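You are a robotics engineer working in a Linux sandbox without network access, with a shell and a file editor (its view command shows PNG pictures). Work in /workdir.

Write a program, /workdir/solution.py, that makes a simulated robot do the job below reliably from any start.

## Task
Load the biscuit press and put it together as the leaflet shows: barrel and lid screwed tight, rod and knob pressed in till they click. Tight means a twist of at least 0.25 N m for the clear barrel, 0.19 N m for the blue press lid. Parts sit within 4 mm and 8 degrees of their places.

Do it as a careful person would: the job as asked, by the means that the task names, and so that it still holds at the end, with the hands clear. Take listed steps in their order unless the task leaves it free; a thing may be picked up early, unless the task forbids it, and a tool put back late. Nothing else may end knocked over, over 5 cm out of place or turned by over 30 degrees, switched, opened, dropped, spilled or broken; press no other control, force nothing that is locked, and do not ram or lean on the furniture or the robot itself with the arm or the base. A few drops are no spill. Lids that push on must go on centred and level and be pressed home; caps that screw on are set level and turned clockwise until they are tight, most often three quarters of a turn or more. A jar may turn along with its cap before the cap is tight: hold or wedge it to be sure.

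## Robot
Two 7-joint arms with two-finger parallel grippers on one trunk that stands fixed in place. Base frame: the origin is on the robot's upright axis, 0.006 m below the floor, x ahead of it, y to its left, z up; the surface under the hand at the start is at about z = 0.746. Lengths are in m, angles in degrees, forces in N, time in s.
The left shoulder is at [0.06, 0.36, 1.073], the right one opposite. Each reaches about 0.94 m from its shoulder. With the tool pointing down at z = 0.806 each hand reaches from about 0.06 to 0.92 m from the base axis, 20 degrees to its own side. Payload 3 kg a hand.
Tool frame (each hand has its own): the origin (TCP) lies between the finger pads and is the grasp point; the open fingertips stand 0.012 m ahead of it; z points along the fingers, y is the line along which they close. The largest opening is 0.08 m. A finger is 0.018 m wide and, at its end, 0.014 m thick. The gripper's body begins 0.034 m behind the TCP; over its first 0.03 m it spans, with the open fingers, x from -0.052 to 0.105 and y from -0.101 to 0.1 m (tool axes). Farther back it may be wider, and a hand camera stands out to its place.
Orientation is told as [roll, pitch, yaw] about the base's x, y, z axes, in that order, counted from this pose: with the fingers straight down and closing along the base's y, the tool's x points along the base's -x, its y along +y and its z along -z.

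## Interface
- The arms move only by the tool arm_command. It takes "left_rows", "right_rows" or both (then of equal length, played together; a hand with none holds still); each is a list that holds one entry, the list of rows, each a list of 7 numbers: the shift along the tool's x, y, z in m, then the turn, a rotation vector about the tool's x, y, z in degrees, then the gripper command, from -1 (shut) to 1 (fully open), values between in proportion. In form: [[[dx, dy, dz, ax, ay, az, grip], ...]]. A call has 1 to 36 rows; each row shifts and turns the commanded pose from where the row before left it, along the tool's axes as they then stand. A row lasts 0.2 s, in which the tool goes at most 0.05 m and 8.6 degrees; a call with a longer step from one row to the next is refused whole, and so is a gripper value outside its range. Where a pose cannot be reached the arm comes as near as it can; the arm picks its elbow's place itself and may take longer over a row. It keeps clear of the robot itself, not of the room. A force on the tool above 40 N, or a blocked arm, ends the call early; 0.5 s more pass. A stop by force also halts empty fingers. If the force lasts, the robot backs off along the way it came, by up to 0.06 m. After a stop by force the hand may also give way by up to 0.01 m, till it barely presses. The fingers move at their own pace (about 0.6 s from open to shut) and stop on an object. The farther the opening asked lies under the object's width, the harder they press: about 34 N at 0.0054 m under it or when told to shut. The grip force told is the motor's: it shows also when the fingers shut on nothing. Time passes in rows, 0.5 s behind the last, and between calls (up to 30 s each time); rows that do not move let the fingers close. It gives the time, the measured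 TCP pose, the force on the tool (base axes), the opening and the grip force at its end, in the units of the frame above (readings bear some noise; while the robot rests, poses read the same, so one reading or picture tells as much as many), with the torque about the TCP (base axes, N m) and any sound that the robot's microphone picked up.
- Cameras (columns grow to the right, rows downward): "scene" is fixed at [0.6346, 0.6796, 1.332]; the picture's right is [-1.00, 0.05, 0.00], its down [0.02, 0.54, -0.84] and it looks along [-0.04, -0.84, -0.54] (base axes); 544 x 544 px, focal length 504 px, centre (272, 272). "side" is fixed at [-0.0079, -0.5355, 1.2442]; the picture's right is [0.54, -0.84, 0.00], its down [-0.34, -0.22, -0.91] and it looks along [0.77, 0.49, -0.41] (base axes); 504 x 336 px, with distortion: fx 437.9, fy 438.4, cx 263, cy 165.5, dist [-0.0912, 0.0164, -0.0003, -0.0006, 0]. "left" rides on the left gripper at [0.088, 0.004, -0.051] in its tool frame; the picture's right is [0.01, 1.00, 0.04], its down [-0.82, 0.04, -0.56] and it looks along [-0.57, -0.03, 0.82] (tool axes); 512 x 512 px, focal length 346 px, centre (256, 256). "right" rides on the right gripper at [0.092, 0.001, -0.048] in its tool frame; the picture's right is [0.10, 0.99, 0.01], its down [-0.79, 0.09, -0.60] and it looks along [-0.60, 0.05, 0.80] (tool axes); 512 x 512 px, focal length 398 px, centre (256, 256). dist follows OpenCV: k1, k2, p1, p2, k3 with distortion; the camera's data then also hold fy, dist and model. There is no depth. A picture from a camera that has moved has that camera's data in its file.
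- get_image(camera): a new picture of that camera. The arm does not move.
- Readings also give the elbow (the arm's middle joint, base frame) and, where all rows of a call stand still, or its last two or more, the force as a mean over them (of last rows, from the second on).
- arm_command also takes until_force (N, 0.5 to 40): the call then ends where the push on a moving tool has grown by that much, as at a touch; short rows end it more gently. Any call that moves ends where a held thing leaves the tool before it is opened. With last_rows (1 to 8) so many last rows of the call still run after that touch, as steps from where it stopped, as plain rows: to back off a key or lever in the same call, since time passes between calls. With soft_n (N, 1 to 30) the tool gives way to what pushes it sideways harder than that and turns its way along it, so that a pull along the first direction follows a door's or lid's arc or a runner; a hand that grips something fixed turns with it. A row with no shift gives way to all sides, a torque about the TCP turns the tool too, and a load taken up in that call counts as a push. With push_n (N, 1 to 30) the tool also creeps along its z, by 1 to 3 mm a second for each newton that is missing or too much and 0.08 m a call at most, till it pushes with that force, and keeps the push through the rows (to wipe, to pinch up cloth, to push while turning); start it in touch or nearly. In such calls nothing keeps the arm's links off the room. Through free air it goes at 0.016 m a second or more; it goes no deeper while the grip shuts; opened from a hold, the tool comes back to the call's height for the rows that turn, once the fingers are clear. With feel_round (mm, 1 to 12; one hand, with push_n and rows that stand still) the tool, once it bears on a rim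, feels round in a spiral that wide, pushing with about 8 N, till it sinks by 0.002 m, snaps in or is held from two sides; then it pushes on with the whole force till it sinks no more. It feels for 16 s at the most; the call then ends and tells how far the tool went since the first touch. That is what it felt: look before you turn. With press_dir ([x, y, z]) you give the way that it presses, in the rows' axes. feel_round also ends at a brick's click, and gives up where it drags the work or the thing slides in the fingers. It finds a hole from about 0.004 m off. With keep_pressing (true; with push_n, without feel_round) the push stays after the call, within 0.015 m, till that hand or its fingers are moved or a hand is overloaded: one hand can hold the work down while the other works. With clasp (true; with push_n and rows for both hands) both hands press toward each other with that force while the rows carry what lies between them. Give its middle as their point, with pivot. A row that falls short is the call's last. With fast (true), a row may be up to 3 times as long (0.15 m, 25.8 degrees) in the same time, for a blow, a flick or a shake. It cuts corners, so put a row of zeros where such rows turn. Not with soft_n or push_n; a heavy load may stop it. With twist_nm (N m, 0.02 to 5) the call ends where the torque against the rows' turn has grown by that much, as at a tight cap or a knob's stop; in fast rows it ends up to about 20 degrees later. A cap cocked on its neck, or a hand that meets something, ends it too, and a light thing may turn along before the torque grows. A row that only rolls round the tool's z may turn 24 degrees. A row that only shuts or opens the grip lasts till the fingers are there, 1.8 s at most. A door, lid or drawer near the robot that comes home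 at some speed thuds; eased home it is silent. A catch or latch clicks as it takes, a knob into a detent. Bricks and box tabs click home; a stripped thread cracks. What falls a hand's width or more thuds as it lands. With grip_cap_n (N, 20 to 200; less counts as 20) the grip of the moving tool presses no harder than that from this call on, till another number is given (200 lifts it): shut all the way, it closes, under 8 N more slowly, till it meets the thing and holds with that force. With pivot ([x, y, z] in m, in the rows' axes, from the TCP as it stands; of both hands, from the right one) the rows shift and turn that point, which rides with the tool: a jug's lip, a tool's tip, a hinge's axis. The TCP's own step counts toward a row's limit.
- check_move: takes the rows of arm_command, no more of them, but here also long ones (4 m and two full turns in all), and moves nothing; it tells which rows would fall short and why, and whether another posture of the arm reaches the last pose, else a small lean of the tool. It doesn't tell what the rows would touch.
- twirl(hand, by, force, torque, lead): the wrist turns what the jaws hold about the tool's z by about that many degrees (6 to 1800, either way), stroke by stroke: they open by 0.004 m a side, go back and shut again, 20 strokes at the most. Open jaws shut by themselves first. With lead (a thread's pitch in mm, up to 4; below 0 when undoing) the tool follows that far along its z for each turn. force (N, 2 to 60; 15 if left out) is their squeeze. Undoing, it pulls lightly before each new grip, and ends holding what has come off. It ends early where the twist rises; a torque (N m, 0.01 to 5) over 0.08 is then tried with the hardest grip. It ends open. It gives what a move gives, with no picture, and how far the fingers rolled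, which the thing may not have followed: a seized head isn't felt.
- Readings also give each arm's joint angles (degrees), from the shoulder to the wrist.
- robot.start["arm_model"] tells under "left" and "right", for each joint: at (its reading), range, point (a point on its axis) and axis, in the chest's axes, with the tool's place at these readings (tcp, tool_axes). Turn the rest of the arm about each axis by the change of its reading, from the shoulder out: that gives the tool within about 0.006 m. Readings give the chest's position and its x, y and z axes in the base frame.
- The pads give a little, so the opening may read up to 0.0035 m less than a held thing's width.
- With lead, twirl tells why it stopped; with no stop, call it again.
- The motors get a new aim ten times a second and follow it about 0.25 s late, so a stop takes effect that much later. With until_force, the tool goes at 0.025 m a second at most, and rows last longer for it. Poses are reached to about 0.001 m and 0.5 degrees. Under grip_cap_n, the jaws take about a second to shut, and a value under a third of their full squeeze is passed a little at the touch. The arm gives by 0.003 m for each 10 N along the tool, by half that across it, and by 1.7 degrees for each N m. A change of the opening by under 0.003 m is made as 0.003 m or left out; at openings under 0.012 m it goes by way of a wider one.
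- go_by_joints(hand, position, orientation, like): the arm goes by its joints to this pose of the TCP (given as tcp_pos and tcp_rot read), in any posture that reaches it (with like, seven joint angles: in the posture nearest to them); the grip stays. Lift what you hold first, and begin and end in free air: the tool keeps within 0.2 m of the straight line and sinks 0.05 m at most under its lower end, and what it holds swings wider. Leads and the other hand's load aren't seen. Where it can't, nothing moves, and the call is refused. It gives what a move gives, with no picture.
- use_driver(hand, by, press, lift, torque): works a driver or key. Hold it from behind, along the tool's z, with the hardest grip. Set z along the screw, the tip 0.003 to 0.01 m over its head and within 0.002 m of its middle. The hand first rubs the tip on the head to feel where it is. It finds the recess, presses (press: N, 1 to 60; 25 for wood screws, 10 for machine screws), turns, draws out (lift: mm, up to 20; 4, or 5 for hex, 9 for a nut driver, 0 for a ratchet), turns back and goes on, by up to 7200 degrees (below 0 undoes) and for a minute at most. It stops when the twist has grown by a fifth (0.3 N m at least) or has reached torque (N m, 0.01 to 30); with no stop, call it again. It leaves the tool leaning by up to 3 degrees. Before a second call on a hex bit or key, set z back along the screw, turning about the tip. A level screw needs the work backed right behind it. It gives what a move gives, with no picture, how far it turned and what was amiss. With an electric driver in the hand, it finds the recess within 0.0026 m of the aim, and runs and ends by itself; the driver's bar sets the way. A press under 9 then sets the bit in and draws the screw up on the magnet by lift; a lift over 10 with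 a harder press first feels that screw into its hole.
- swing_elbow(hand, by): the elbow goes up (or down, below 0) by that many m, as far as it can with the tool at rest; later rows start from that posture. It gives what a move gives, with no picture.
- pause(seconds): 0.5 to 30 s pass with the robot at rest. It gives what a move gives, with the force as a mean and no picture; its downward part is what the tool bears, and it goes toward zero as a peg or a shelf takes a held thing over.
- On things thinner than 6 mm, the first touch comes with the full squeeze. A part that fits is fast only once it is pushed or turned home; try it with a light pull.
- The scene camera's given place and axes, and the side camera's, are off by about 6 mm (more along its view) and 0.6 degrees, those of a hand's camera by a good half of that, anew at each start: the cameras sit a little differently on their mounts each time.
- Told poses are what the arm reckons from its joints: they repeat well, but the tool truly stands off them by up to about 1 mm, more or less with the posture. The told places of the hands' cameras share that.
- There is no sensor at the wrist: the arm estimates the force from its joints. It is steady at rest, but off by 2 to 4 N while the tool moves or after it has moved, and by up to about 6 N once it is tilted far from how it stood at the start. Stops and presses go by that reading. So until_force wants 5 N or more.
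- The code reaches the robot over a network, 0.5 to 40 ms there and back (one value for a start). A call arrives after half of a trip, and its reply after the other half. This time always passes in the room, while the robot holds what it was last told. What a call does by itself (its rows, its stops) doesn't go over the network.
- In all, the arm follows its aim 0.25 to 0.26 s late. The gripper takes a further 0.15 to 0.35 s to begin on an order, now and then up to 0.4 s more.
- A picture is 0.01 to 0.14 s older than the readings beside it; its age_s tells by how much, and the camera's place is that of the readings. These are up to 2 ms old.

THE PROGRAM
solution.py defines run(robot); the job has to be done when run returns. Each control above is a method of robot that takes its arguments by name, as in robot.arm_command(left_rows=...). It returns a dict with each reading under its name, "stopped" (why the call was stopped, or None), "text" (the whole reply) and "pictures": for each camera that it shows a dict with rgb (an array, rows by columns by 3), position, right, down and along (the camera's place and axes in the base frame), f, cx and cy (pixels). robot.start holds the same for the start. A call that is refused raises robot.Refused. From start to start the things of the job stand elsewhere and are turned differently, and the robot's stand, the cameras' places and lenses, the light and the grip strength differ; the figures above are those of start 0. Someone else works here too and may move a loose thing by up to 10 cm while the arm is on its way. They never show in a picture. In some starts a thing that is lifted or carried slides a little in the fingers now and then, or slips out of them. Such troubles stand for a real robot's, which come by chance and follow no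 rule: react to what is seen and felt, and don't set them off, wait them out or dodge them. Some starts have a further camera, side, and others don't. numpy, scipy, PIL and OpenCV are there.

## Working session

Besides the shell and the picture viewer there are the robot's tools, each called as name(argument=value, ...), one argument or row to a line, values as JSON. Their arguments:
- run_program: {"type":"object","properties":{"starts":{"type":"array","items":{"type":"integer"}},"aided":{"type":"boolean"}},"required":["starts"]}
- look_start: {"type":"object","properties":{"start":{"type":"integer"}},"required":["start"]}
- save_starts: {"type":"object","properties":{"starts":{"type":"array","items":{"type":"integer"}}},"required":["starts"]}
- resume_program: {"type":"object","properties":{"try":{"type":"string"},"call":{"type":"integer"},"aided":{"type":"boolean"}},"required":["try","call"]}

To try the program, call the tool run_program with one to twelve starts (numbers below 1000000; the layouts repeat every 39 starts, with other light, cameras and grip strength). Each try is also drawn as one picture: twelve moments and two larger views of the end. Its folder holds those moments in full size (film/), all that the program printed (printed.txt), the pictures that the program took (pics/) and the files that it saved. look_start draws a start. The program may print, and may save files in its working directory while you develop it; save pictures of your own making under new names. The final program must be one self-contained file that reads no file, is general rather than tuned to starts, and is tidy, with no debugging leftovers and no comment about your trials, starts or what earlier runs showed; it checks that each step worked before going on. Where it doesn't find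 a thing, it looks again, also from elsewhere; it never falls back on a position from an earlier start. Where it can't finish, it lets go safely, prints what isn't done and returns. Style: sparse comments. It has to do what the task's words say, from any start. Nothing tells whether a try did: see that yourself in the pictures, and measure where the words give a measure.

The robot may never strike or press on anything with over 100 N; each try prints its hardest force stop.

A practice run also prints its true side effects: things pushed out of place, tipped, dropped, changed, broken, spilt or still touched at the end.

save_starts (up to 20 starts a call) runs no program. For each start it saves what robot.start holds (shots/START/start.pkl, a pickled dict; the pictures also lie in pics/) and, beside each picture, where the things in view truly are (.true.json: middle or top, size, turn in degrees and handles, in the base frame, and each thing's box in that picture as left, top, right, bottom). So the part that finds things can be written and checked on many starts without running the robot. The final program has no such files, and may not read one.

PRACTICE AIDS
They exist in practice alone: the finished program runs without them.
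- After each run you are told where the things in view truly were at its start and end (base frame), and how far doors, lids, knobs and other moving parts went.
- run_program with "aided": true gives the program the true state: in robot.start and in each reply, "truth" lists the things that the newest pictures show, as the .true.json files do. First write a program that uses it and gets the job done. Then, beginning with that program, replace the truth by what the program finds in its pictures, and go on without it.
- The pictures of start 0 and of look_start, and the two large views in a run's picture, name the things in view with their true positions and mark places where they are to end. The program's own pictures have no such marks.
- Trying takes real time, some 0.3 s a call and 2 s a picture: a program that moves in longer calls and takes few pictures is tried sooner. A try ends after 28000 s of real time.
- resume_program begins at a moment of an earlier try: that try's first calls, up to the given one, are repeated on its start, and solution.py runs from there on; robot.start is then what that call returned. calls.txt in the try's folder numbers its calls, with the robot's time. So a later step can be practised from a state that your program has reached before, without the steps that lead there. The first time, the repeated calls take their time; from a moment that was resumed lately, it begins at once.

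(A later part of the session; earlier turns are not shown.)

run_program(
  starts=[5028,5029,5030,5031,5032,5033,5034,5035,5036,5037],
)

```text
start 5028: the program ran to its end; ended at 1553 s after 996 calls; force stops 0; side effects: none; picture: runs/105_start5028/film.png
truly, at the start (base frame, m): press foot middle [0.71, 0.015, 0.75], turned 62.0 degrees; star disc middle [0.579, 0.214, 0.769], turned -91.0 degrees; chilled dough log middle [0.494, 0.241, 0.776], turned -38.0 degrees; white piston middle [0.665, -0.061, 0.751], turned -157.0 degrees; red dosing collar middle [0.446, 0.04, 0.746], turned -61.0 degrees; black cross handle middle [0.545, 0.005, 0.745], turned -145.0 degrees; clear barrel middle [0.757, 0.179, 0.761], turned 148.0 degrees; piston rod middle [0.556, 0.145, 0.786], turned 162.0 degrees; blue press lid middle [0.726, -0.151, 0.75], turned 17.0 degrees; blue end knob middle [0.479, 0.015, 0.747], turned 130.0 degrees; biscuit chimney middle [0.554, 0.465, 0.756], turned -106.0 degrees; parts holder middle [0.567, 0.182, 0.752], turned -107.0 degrees; biscuit fence middle [0.712, 0.347, 0.762], turned -91.0 degrees; red lollipop middle [0.77, 0.326, 0.776], turned -91.0 degrees; biscuit fence middle [0.714, 0.444, 0.762], turned -91.0 degrees; press leaflet middle [0.917, 0.025, 0.862], turned -97.0 degrees
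truly, at the end (base frame, m): press foot middle [0.445, -0.058, 0.75], turned 13.0 degrees; star disc middle [0.445, -0.058, 0.75], turned -155.0 degrees; chilled dough log middle [0.444, -0.058, 0.79], turned -109.0 degrees; white piston middle [0.444, -0.058, 0.843], turned -89.0 degrees; red dosing collar middle [0.444, -0.058, 0.872], turned -60.0 degrees; black cross handle middle [0.444, -0.058, 0.912], turned 180.0 degrees; clear barrel middle [0.445, -0.058, 0.8], turned -66.0 degrees; piston rod middle [0.444, -0.058, 0.885], turned 79.0 degrees; blue press lid middle [0.445, -0.058, 0.851], turned -24.0 degrees; blue end knob middle [0.444, -0.058, 0.929], turned -109.0 degrees; biscuit chimney middle [0.554, 0.465, 0.756], turned -106.0 degrees; biscuit fence middle [0.714, 0.444, 0.762], turned -91.0 degrees
The press is loaded and put together.

start 5029: the program ran to its end; ended at 1692 s after 1074 calls; force stops 0; side effects: none; picture: runs/105_start5029/film.png
truly, at the start (base frame, m): press foot middle [0.608, -0.391, 0.751], turned -20.0 degrees; star disc middle [0.595, -0.051, 0.771], turned -88.0 degrees; chilled dough log middle [0.669, -0.253, 0.779], turned -105.0 degrees; white piston middle [0.534, -0.482, 0.752], turned 149.0 degrees; red dosing collar middle [0.629, -0.289, 0.747], turned 55.0 degrees; black cross handle middle [0.774, -0.281, 0.746], turned -8.0 degrees; clear barrel middle [0.783, -0.013, 0.762], turned 111.0 degrees; piston rod middle [0.597, -0.123, 0.789], turned 163.0 degrees; blue press lid middle [0.816, -0.187, 0.751], turned -59.0 degrees; blue end knob middle [0.59, -0.257, 0.748], turned -134.0 degrees; parts holder middle [0.594, -0.082, 0.754], turned -86.0 degrees; red lollipop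 middle [0.742, 0.099, 0.778], turned -144.0 degrees; biscuit fence middle [0.723, 0.158, 0.763], turned -144.0 degrees
truly, at the end (base frame, m): press foot middle [0.477, -0.002, 0.751], turned -23.0 degrees; star disc middle [0.477, -0.003, 0.752], turned 33.0 degrees; chilled dough log middle [0.476, -0.003, 0.794], turned -32.0 degrees; white piston middle [0.476, -0.002, 0.848], turned -136.0 degrees; red dosing collar middle [0.477, -0.002, 0.879], turned 159.0 degrees; black cross handle middle [0.476, -0.002, 0.92], turned 0.0 degrees; clear barrel middle [0.477, -0.002, 0.804], turned 81.0 degrees; piston rod middle [0.476, -0.002, 0.892], turned -118.0 degrees; blue press lid middle [0.477, -0.002, 0.857], turned 17.0 degrees; blue end knob middle [0.476, -0.002, 0.938], turned -91.0 degrees
The press is loaded and put together.

start 5030: the program ran to its end; ended at 1682 s after 1226 calls; force stops 0; side effects: none; picture: runs/105_start5030/film.png
truly, at the start (base frame, m): press foot middle [0.681, 0.237, 0.751], turned 81.0 degrees; star disc middle [0.634, 0.413, 0.769], turned 65.0 degrees; chilled dough log middle [0.729, 0.428, 0.776], turned 61.0 degrees; white piston middle [0.679, 0.124, 0.752], turned 148.0 degrees; red dosing collar middle [0.625, -0.08, 0.748], turned 141.0 degrees; black cross handle middle [0.807, 0.035, 0.747], turned -8.0 degrees; clear barrel middle [0.798, 0.259, 0.761], turned -113.0 degrees; piston rod middle [0.629, 0.346, 0.786], turned 173.0 degrees; blue press lid middle [0.675, 0.022, 0.751], turned 80.0 degrees; blue end knob middle [0.739, -0.063, 0.748], turned -19.0 degrees; parts holder middle [0.63, 0.383, 0.754], turned -91.0 degrees; biscuit chimney middle [0.63, 0.536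, 0.757], turned -103.0 degrees; biscuit fence middle [0.736, 0.545, 0.763], turned -83.0 degrees; red lollipop middle [0.795, 0.534, 0.777], turned -83.0 degrees; biscuit fence middle [0.724, 0.64, 0.763], turned -83.0 degrees; biscuit rack middle [0.758, 0.596, 0.748], turned -83.0 degrees
truly, at the end (base frame, m): press foot middle [0.478, -0.001, 0.751], turned -13.0 degrees; star disc middle [0.478, -0.001, 0.752], turned -153.0 degrees; chilled dough log middle [0.479, -0.002, 0.79], turned -90.0 degrees; white piston middle [0.477, -0.001, 0.84], turned 50.0 degrees; red dosing collar middle [0.477, -0.001, 0.869], turned 126.0 degrees; black cross handle middle [0.477, -0.001, 0.907], turned -1.0 degrees; clear barrel middle [0.478, -0.001, 0.8], turned 21.0 degrees; piston rod middle [0.477, -0.001, 0.881], turned 76.0 degrees; blue press lid middle [0.478, -0.001, 0.849], turned -101.0 degrees; blue end knob middle [0.477, -0.001, 0.924], turned 55.0 degrees; parts holder middle [0.63, 0.383, 0.754], turned -91.0 degrees; biscuit chimney middle [0.63, 0.536, 0.757], turned -103.0 degrees
Trouble while trying to screw in the barrel: the barrel slipped out of the fingers
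Trouble while trying to load the dough: the dough slipped out of the fingers
The press is loaded and put together.

start 5031: the program ran to its end; ended at 1697 s after 1119 calls; force stops 0; side effects: none; picture: runs/105_start5031/film.png
truly, at the start (base frame, m): press foot middle [0.837, -0.073, 0.759], turned 126.0 degrees; star disc middle [0.672, 0.126, 0.78], turned -92.0 degrees; chilled dough log middle [0.625, 0.199, 0.788], turned 14.0 degrees; white piston middle [0.602, -0.104, 0.761], turned -39.0 degrees; red dosing collar middle [0.576, -0.241, 0.756], turned 161.0 degrees; black cross handle middle [0.694, -0.328, 0.755], turned 127.0 degrees; clear barrel middle [0.809, 0.103, 0.771], turned -104.0 degrees; piston rod middle [0.67, 0.048, 0.798], turned 32.0 degrees; blue press lid middle [0.715, -0.112, 0.76], turned -169.0 degrees; blue end knob middle [0.785, 0.021, 0.756], turned -138.0 degrees; biscuit chimney middle [0.725, 0.382, 0.765], turned -118.0 degrees; parts holder middle [0.669, 0.089, 0.762], turned -89.0 degrees; biscuit fence middle [0.84, 0.236, 0.77], turned -88.0 degrees; biscuit fence middle [0.837, 0.332, 0.77], turned -88.0 degrees; red lollipop middle [0.899, 0.219, 0.785], turned -88.0 degrees; biscuit rack middle [0.868, 0.285, 0.755], turned -88.0 degrees
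truly, at the end (base frame, m): press foot middle [0.48, 0.001, 0.759], turned 96.0 degrees; star disc middle [0.48, 0.001, 0.76], turned -93.0 degrees; chilled dough log middle [0.481, 0.001, 0.803], turned -23.0 degrees; white piston middle [0.48, 0.001, 0.858], turned 32.0 degrees; red dosing collar middle [0.481, 0.002, 0.89], turned -125.0 degrees; black cross handle middle [0.48, 0.002, 0.932], turned 180.0 degrees; clear barrel middle [0.48, 0.001, 0.813], turned 155.0 degrees; piston rod middle [0.48, 0.001, 0.903], turned -46.0 degrees; blue press lid middle [0.48, 0.001, 0.867], turned 166.0 degrees; blue end knob middle [0.48, 0.001, 0.95], turned -155.0 degrees; biscuit chimney middle [0.725, 0.382, 0.765], turned -118.0 degrees
Trouble while trying to stand the foot: the foot is not where it was seen
The press is loaded and put together.

start 5032: the program ran to its end; ended at 1647 s after 1114 calls; force stops 1, the hardest at 40 N; side effects: none; picture: runs/105_start5032/film.png
truly, at the start (base frame, m): press foot middle [0.855, -0.236, 0.76], turned -73.0 degrees; star disc middle [0.687, 0.157, 0.781], turned 72.0 degrees; chilled dough log middle [0.844, 0.167, 0.789], turned -127.0 degrees; white piston middle [0.82, 0.043, 0.761], turned 68.0 degrees; red dosing collar middle [0.718, -0.143, 0.756], turned -142.0 degrees; black cross handle middle [0.836, -0.069, 0.755], turned -65.0 degrees; clear barrel middle [0.583, -0.084, 0.772], turned 178.0 degrees; piston rod middle [0.641, 0.096, 0.799], turned 121.0 degrees; blue press lid middle [0.631, -0.238, 0.76], turned 27.0 degrees; blue end knob middle [0.739, -0.39, 0.757], turned -56.0 degrees; parts holder middle [0.668, 0.129, 0.763], turned -130.0 degrees; red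 lollipop middle [0.811, 0.261, 0.784], turned -132.0 degrees; biscuit fence middle [0.782, 0.312, 0.77], turned -132.0 degrees; biscuit chimney middle [0.694, 0.373, 0.766], turned -96.0 degrees; biscuit tree middle [0.856, 0.31, 0.785], turned -132.0 degrees; biscuit rack middle [0.834, 0.327, 0.755], turned -132.0 degrees
truly, at the end (base frame, m): press foot middle [0.455, 0.045, 0.76], turned -112.0 degrees; star disc middle [0.453, 0.045, 0.761], turned 69.0 degrees; chilled dough log middle [0.455, 0.043, 0.805], turned -179.0 degrees; white piston middle [0.454, 0.044, 0.862], turned -16.0 degrees; red dosing collar middle [0.455, 0.044, 0.894], turned -67.0 degrees; black cross handle middle [0.454, 0.044, 0.938], turned 1.0 degrees; clear barrel middle [0.455, 0.045, 0.815], turned 135.0 degrees; piston rod middle [0.454, 0.044, 0.908], turned 46.0 degrees; blue press lid middle [0.455, 0.045, 0.871], turned -98.0 degrees; blue end knob middle [0.454, 0.044, 0.957], turned 31.0 degrees; biscuit chimney middle [0.694, 0.373, 0.766], turned -96.0 degrees
Trouble while trying to click on the knob: the knob is not where it was seen
The press is loaded and put together.

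start 5033: the program ran to its end; ended at 1840 s after 1246 calls; force stops 0; side effects: none; picture: runs/105_start5033/film.png
truly, at the start (base frame, m): press foot middle [0.746, -0.151, 0.75], turned -111.0 degrees; star disc middle [0.6, 0.161, 0.77], turned -140.0 degrees; chilled dough log middle [0.607, -0.114, 0.777], turned -112.0 degrees; white piston middle [0.509, -0.228, 0.752], turned -111.0 degrees; red dosing collar middle [0.832, -0.24, 0.747], turned -167.0 degrees; black cross handle middle [0.868, -0.137, 0.746], turned 78.0 degrees; clear barrel middle [0.657, 0.021, 0.761], turned -112.0 degrees; piston rod middle [0.57, 0.098, 0.786], turned -56.0 degrees; blue press lid middle [0.528, -0.008, 0.751], turned -149.0 degrees; blue end knob middle [0.56, -0.067, 0.748], turned 18.0 degrees; parts holder middle [0.588, 0.132, 0.753], turned -117.0 degrees; red lollipop middle [0.804, 0.243, 0.777], turned -123.0 degrees; biscuit fence middle [0.766, 0.291, 0.763], turned -123.0 degrees; biscuit chimney middle [0.666, 0.409, 0.756], turned -99.0 degrees; biscuit tree middle [0.842, 0.302, 0.778], turned -123.0 degrees; biscuit rack middle [0.817, 0.316, 0.747], turned -123.0 degrees
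truly, at the end (base frame, m): press foot middle [0.434, -0.002, 0.75], turned -104.0 degrees; star disc middle [0.434, -0.003, 0.751], turned 124.0 degrees; chilled dough log middle [0.434, -0.003, 0.791], turned -38.0 degrees; white piston middle [0.434, -0.002, 0.843], turned -52.0 degrees; red dosing collar middle [0.434, -0.002, 0.872], turned -92.0 degrees; black cross handle middle [0.434, -0.002, 0.912], turned 12.0 degrees; clear barrel middle [0.434, -0.002, 0.801], turned 22.0 degrees; piston rod middle [0.434, -0.002, 0.885], turned -132.0 degrees; blue press lid middle [0.434, -0.002, 0.851], turned 54.0 degrees; blue end knob middle [0.434, -0.002, 0.929], turned 19.0 degrees; biscuit chimney middle [0.666, 0.409, 0.756], turned -99.0 degrees
Trouble while trying to screw in the barrel: the barrel is not where it was seen
The press is loaded and put together.

start 5034: the program ran to its end; ended at 1667 s after 1148 calls; force stops 0; side effects: none; picture: runs/105_start5034/film.png
truly, at the start (base frame, m): press foot middle [0.622, -0.217, 0.745], turned 121.0 degrees; star disc middle [0.575, 0.117, 0.765], turned -75.0 degrees; chilled dough log middle [0.73, 0.012, 0.773], turned 56.0 degrees; white piston middle [0.614, -0.074, 0.746], turned 52.0 degrees; red dosing collar middle [0.835, -0.232, 0.741], turned 62.0 degrees; black cross handle middle [0.835, 0.128, 0.74], turned 117.0 degrees; clear barrel middle [0.72, 0.244, 0.756], turned 30.0 degrees; piston rod middle [0.565, 0.05, 0.783], turned -146.0 degrees; blue press lid middle [0.816, 0.008, 0.745], turned 155.0 degrees; blue end knob middle [0.807, -0.333, 0.742], turned -18.0 degrees; parts holder middle [0.571, 0.09, 0.748], turned -99.0 degrees; biscuit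 fence middle [0.887, 0.316, 0.755], turned -77.0 degrees; red lollipop middle [0.946, 0.31, 0.769], turned -77.0 degrees; biscuit chimney middle [0.774, 0.456, 0.75], turned -56.0 degrees; biscuit fence middle [0.867, 0.407, 0.755], turned -77.0 degrees
truly, at the end (base frame, m): press foot middle [0.446, -0.014, 0.745], turned 111.0 degrees; star disc middle [0.446, -0.014, 0.746], turned 150.0 degrees; chilled dough log middle [0.446, -0.014, 0.788], turned -20.0 degrees; white piston middle [0.445, -0.013, 0.843], turned 146.0 degrees; red dosing collar middle [0.445, -0.013, 0.875], turned 150.0 degrees; black cross handle middle [0.445, -0.014, 0.917], turned -175.0 degrees; clear barrel middle [0.446, -0.014, 0.798], turned -71.0 degrees; piston rod middle [0.445, -0.013, 0.888], turned 138.0 degrees; blue press lid middle [0.446, -0.014, 0.852], turned 71.0 degrees; blue end knob middle [0.445, -0.013, 0.935], turned 57.0 degrees
Trouble while trying to screw in the barrel: the lid slipped out of the fingers
The press is loaded and put together.

start 5035: the program ran to its end; ended at 1756 s after 1167 calls; force stops 0; side effects: none; picture: runs/105_start5035/film.png
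truly, at the start (base frame, m): press foot middle [0.624, -0.004, 0.744], turned -52.0 degrees; star disc middle [0.648, 0.161, 0.765], turned 80.0 degrees; chilled dough log middle [0.723, -0.02, 0.772], turned -152.0 degrees; white piston middle [0.805, -0.073, 0.746], turned -26.0 degrees; red dosing collar middle [0.652, -0.173, 0.74], turned 143.0 degrees; black cross handle middle [0.791, -0.197, 0.739], turned 103.0 degrees; clear barrel middle [0.769, 0.066, 0.756], turned -115.0 degrees; piston rod middle [0.645, 0.091, 0.783], turned -122.0 degrees; blue press lid middle [0.497, -0.12, 0.745], turned -4.0 degrees; blue end knob middle [0.819, 0.012, 0.741], turned -142.0 degrees; parts holder middle [0.647, 0.132, 0.747], turned -93.0 degrees; biscuit chimney middle [0.739, 0.466, 0.749], turned -116.0 degrees; biscuit fence middle [0.882, 0.295, 0.755], turned -76.0 degrees; biscuit fence middle [0.858, 0.389, 0.755], turned -76.0 degrees; red lollipop middle [0.943, 0.291, 0.77], turned -76.0 degrees; biscuit rack middle [0.898, 0.349, 0.74], turned -76.0 degrees
truly, at the end (base frame, m): press foot middle [0.476, 0.001, 0.744], turned -113.0 degrees; star disc middle [0.476, 0.0, 0.745], turned -10.0 degrees; chilled dough log middle [0.477, -0.001, 0.788], turned -70.0 degrees; white piston middle [0.475, 0.001, 0.844], turned 54.0 degrees; red dosing collar middle [0.475, 0.0, 0.876], turned -142.0 degrees; black cross handle middle [0.475, 0.001, 0.918], turned 180.0 degrees; clear barrel middle [0.476, 0.001, 0.798], turned -32.0 degrees; piston rod middle [0.475, 0.001, 0.889], turned 165.0 degrees; blue press lid middle [0.476, 0.001, 0.853], turned 64.0 degrees; blue end knob middle [0.475, 0.001, 0.936], turned -172.0 degrees
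The press is loaded and put together.

start 5036: the program ran to its end; ended at 1601 s after 1021 calls; force stops 0; side effects: none; picture: runs/105_start5036/film.png
truly, at the start (base frame, m): press foot middle [0.695, 0.199, 0.752], turned -175.0 degrees; star disc middle [0.725, 0.111, 0.771], turned -100.0 degrees; chilled dough log middle [0.561, 0.213, 0.778], turned 69.0 degrees; white piston middle [0.642, 0.016, 0.754], turned -113.0 degrees; red dosing collar middle [0.628, -0.073, 0.749], turned 178.0 degrees; black cross handle middle [0.787, -0.052, 0.748], turned -58.0 degrees; clear barrel middle [0.689, -0.111, 0.763], turned 104.0 degrees; piston rod middle [0.741, 0.046, 0.787], turned 173.0 degrees; blue press lid middle [0.669, -0.38, 0.753], turned 85.0 degrees; blue end knob middle [0.637, -0.029, 0.75], turned -76.0 degrees; biscuit chimney middle [0.673, 0.366, 0.758], turned -97.0 degrees; biscuit fence middle [0.744, 0.3, 0.764], turned -90.0 degrees; red lollipop middle [0.801, 0.281, 0.779], turned -90.0 degrees; biscuit fence middle [0.744, 0.395, 0.764], turned -90.0 degrees; parts holder middle [0.731, 0.082, 0.755], turned -74.0 degrees; biscuit rack middle [0.772, 0.348, 0.749], turned -90.0 degrees
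truly, at the end (base frame, m): press foot middle [0.483, -0.002, 0.752], turned -111.0 degrees; star disc middle [0.483, -0.002, 0.753], turned -170.0 degrees; chilled dough log middle [0.483, -0.001, 0.792], turned -9.0 degrees; white piston middle [0.483, -0.002, 0.843], turned -86.0 degrees; red dosing collar middle [0.483, -0.002, 0.872], turned 147.0 degrees; black cross handle middle [0.483, -0.002, 0.91], turned -1.0 degrees; clear barrel middle [0.483, -0.002, 0.802], turned 172.0 degrees; piston rod middle [0.483, -0.002, 0.884], turned 94.0 degrees; blue press lid middle [0.483, -0.002, 0.851], turned 24.0 degrees; blue end knob middle [0.483, -0.002, 0.927], turned -151.0 degrees; biscuit chimney middle [0.673, 0.366, 0.758], turned -97.0 degrees
The press is loaded and put together.

start 5037: the program ran to its end; ended at 1481 s after 971 calls; force stops 0; side effects: none; picture: runs/105_start5037/film.png
truly, at the start (base frame, m): press foot middle [0.796, 0.026, 0.762], turned -107.0 degrees; star disc middle [0.626, 0.359, 0.782], turned -102.0 degrees; chilled dough log middle [0.507, 0.277, 0.79], turned 96.0 degrees; white piston middle [0.612, 0.011, 0.764], turned 90.0 degrees; red dosing collar middle [0.756, -0.072, 0.759], turned 83.0 degrees; black cross handle middle [0.468, 0.186, 0.758], turned -83.0 degrees; clear barrel middle [0.745, 0.204, 0.774], turned -113.0 degrees; piston rod middle [0.617, 0.29, 0.8], turned 47.0 degrees; blue press lid middle [0.617, 0.128, 0.763], turned 96.0 degrees; blue end knob middle [0.634, 0.216, 0.759], turned -150.0 degrees; red lollipop middle [0.693, 0.479, 0.789], turned -80.0 degrees; parts holder middle [0.622, 0.33, 0.765], turned -98.0 degrees; biscuit fence middle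 [0.632, 0.487, 0.774], turned -80.0 degrees; biscuit tree middle [0.681, 0.548, 0.79], turned -80.0 degrees; biscuit chimney middle [0.448, 0.543, 0.77], turned -103.0 degrees; biscuit rack middle [0.652, 0.541, 0.759], turned -80.0 degrees
truly, at the end (base frame, m): press foot middle [0.48, 0.0, 0.762], turned -110.0 degrees; star disc middle [0.48, 0.0, 0.763], turned -58.0 degrees; chilled dough log middle [0.481, 0.001, 0.805], turned 23.0 degrees; white piston middle [0.479, 0.0, 0.858], turned 44.0 degrees; red dosing collar middle [0.48, 0.0, 0.889], turned 156.0 degrees; black cross handle middle [0.479, 0.0, 0.93], turned 1.0 degrees; clear barrel middle [0.48, 0.0, 0.815], turned -44.0 degrees; piston rod middle [0.479, 0.0, 0.902], turned -28.0 degrees; blue press lid middle [0.48, 0.0, 0.867], turned -35.0 degrees; blue end knob middle [0.479, 0.0, 0.948], turned -150.0 degrees; biscuit chimney middle [0.448, 0.543, 0.77], turned -103.0 degrees; biscuit fence middle [0.632, 0.487, 0.774], turned -80.0 degrees; red lollipop middle [0.693, 0.479, 0.789], turned -80.0 degrees; parts holder middle [0.622, 0.33, 0.765], turned -98.0 degrees; biscuit fence middle [0.615, 0.584, 0.774], turned -80.0 degrees; biscuit tree middle [0.681, 0.548, 0.79], turned -80.0 degrees
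The press is loaded and put together.
```

View /workdir/runs/105_start5030/film.png

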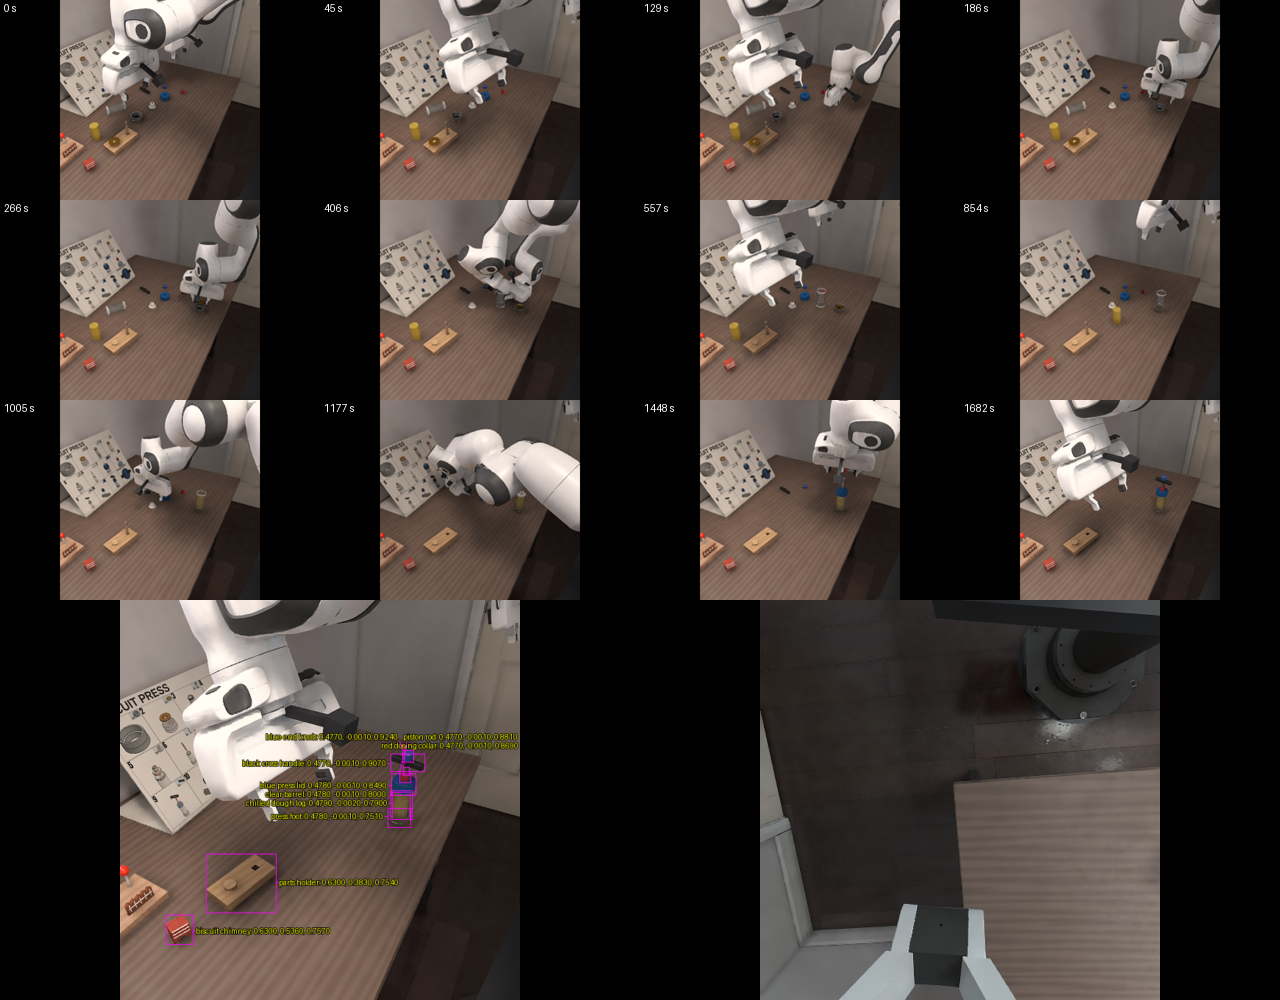

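```bash
cd /workdir && cmp solution.py final_v3.py && echo same && grep -n "^import\|^from" solution.py && grep -n "print(" solution.py && grep -nci "start 5\|trial\|debug\|imwrite\|np.save\|np.load" solution.py; for d in runs/105_start50*; do echo "$d: $(grep -c Trouble $d/printed.txt) $(tail -1 $d/printed.txt)"; done; tail -3 runs/105_start5030/calls.txt | cut -c1-200; grep -n "TIGHT\|def tighten\|def screw" solution.py | head
```

```text
same
2:import collections
3:import contextlib
4:import functools
5:import itertools
7:import cv2
8:import numpy as np
9:from scipy import ndimage
10:from scipy.spatial import cKDTree
11:from scipy.spatial.transform import Rotation
2183:            print(f"Trouble while trying to {name}: {trouble}")
2187:    print("Not done: " + ", ".join(name for name, _ in steps) if steps else "The press is loaded and put together.")
0
runs/105_start5028: 0 The press is loaded and put together.
runs/105_start5029: 0 The press is loaded and put together.
runs/105_start5030: 2 The press is loaded and put together.
runs/105_start5031: 1 The press is loaded and put together.
runs/105_start5032: 1 The press is loaded and put together.
runs/105_start5033: 1 The press is loaded and put together.
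runs/105_start5034: 1 The press is loaded and put together.
runs/105_start5035: 0 The press is loaded and put together.
runs/105_start5036: 0 The press is loaded and put together.
runs/105_start5037: 0 The press is loaded and put together.
1224 1678.0 s arm_command
1225 1678.0 s get_image
1226 1682.1 s arm_command
1247:TIGHT = 0.55
1878:    def screw(self, arm, part, middle, span, turned=0, holder=None):
1905:                    if twist() > max(TIGHT - 0.04 * strains, 0.4):  # a weak grip slips before it reaches the full twist
1935:    def tighten_barrel(self):
1965:    def tighten_lid(self):
```

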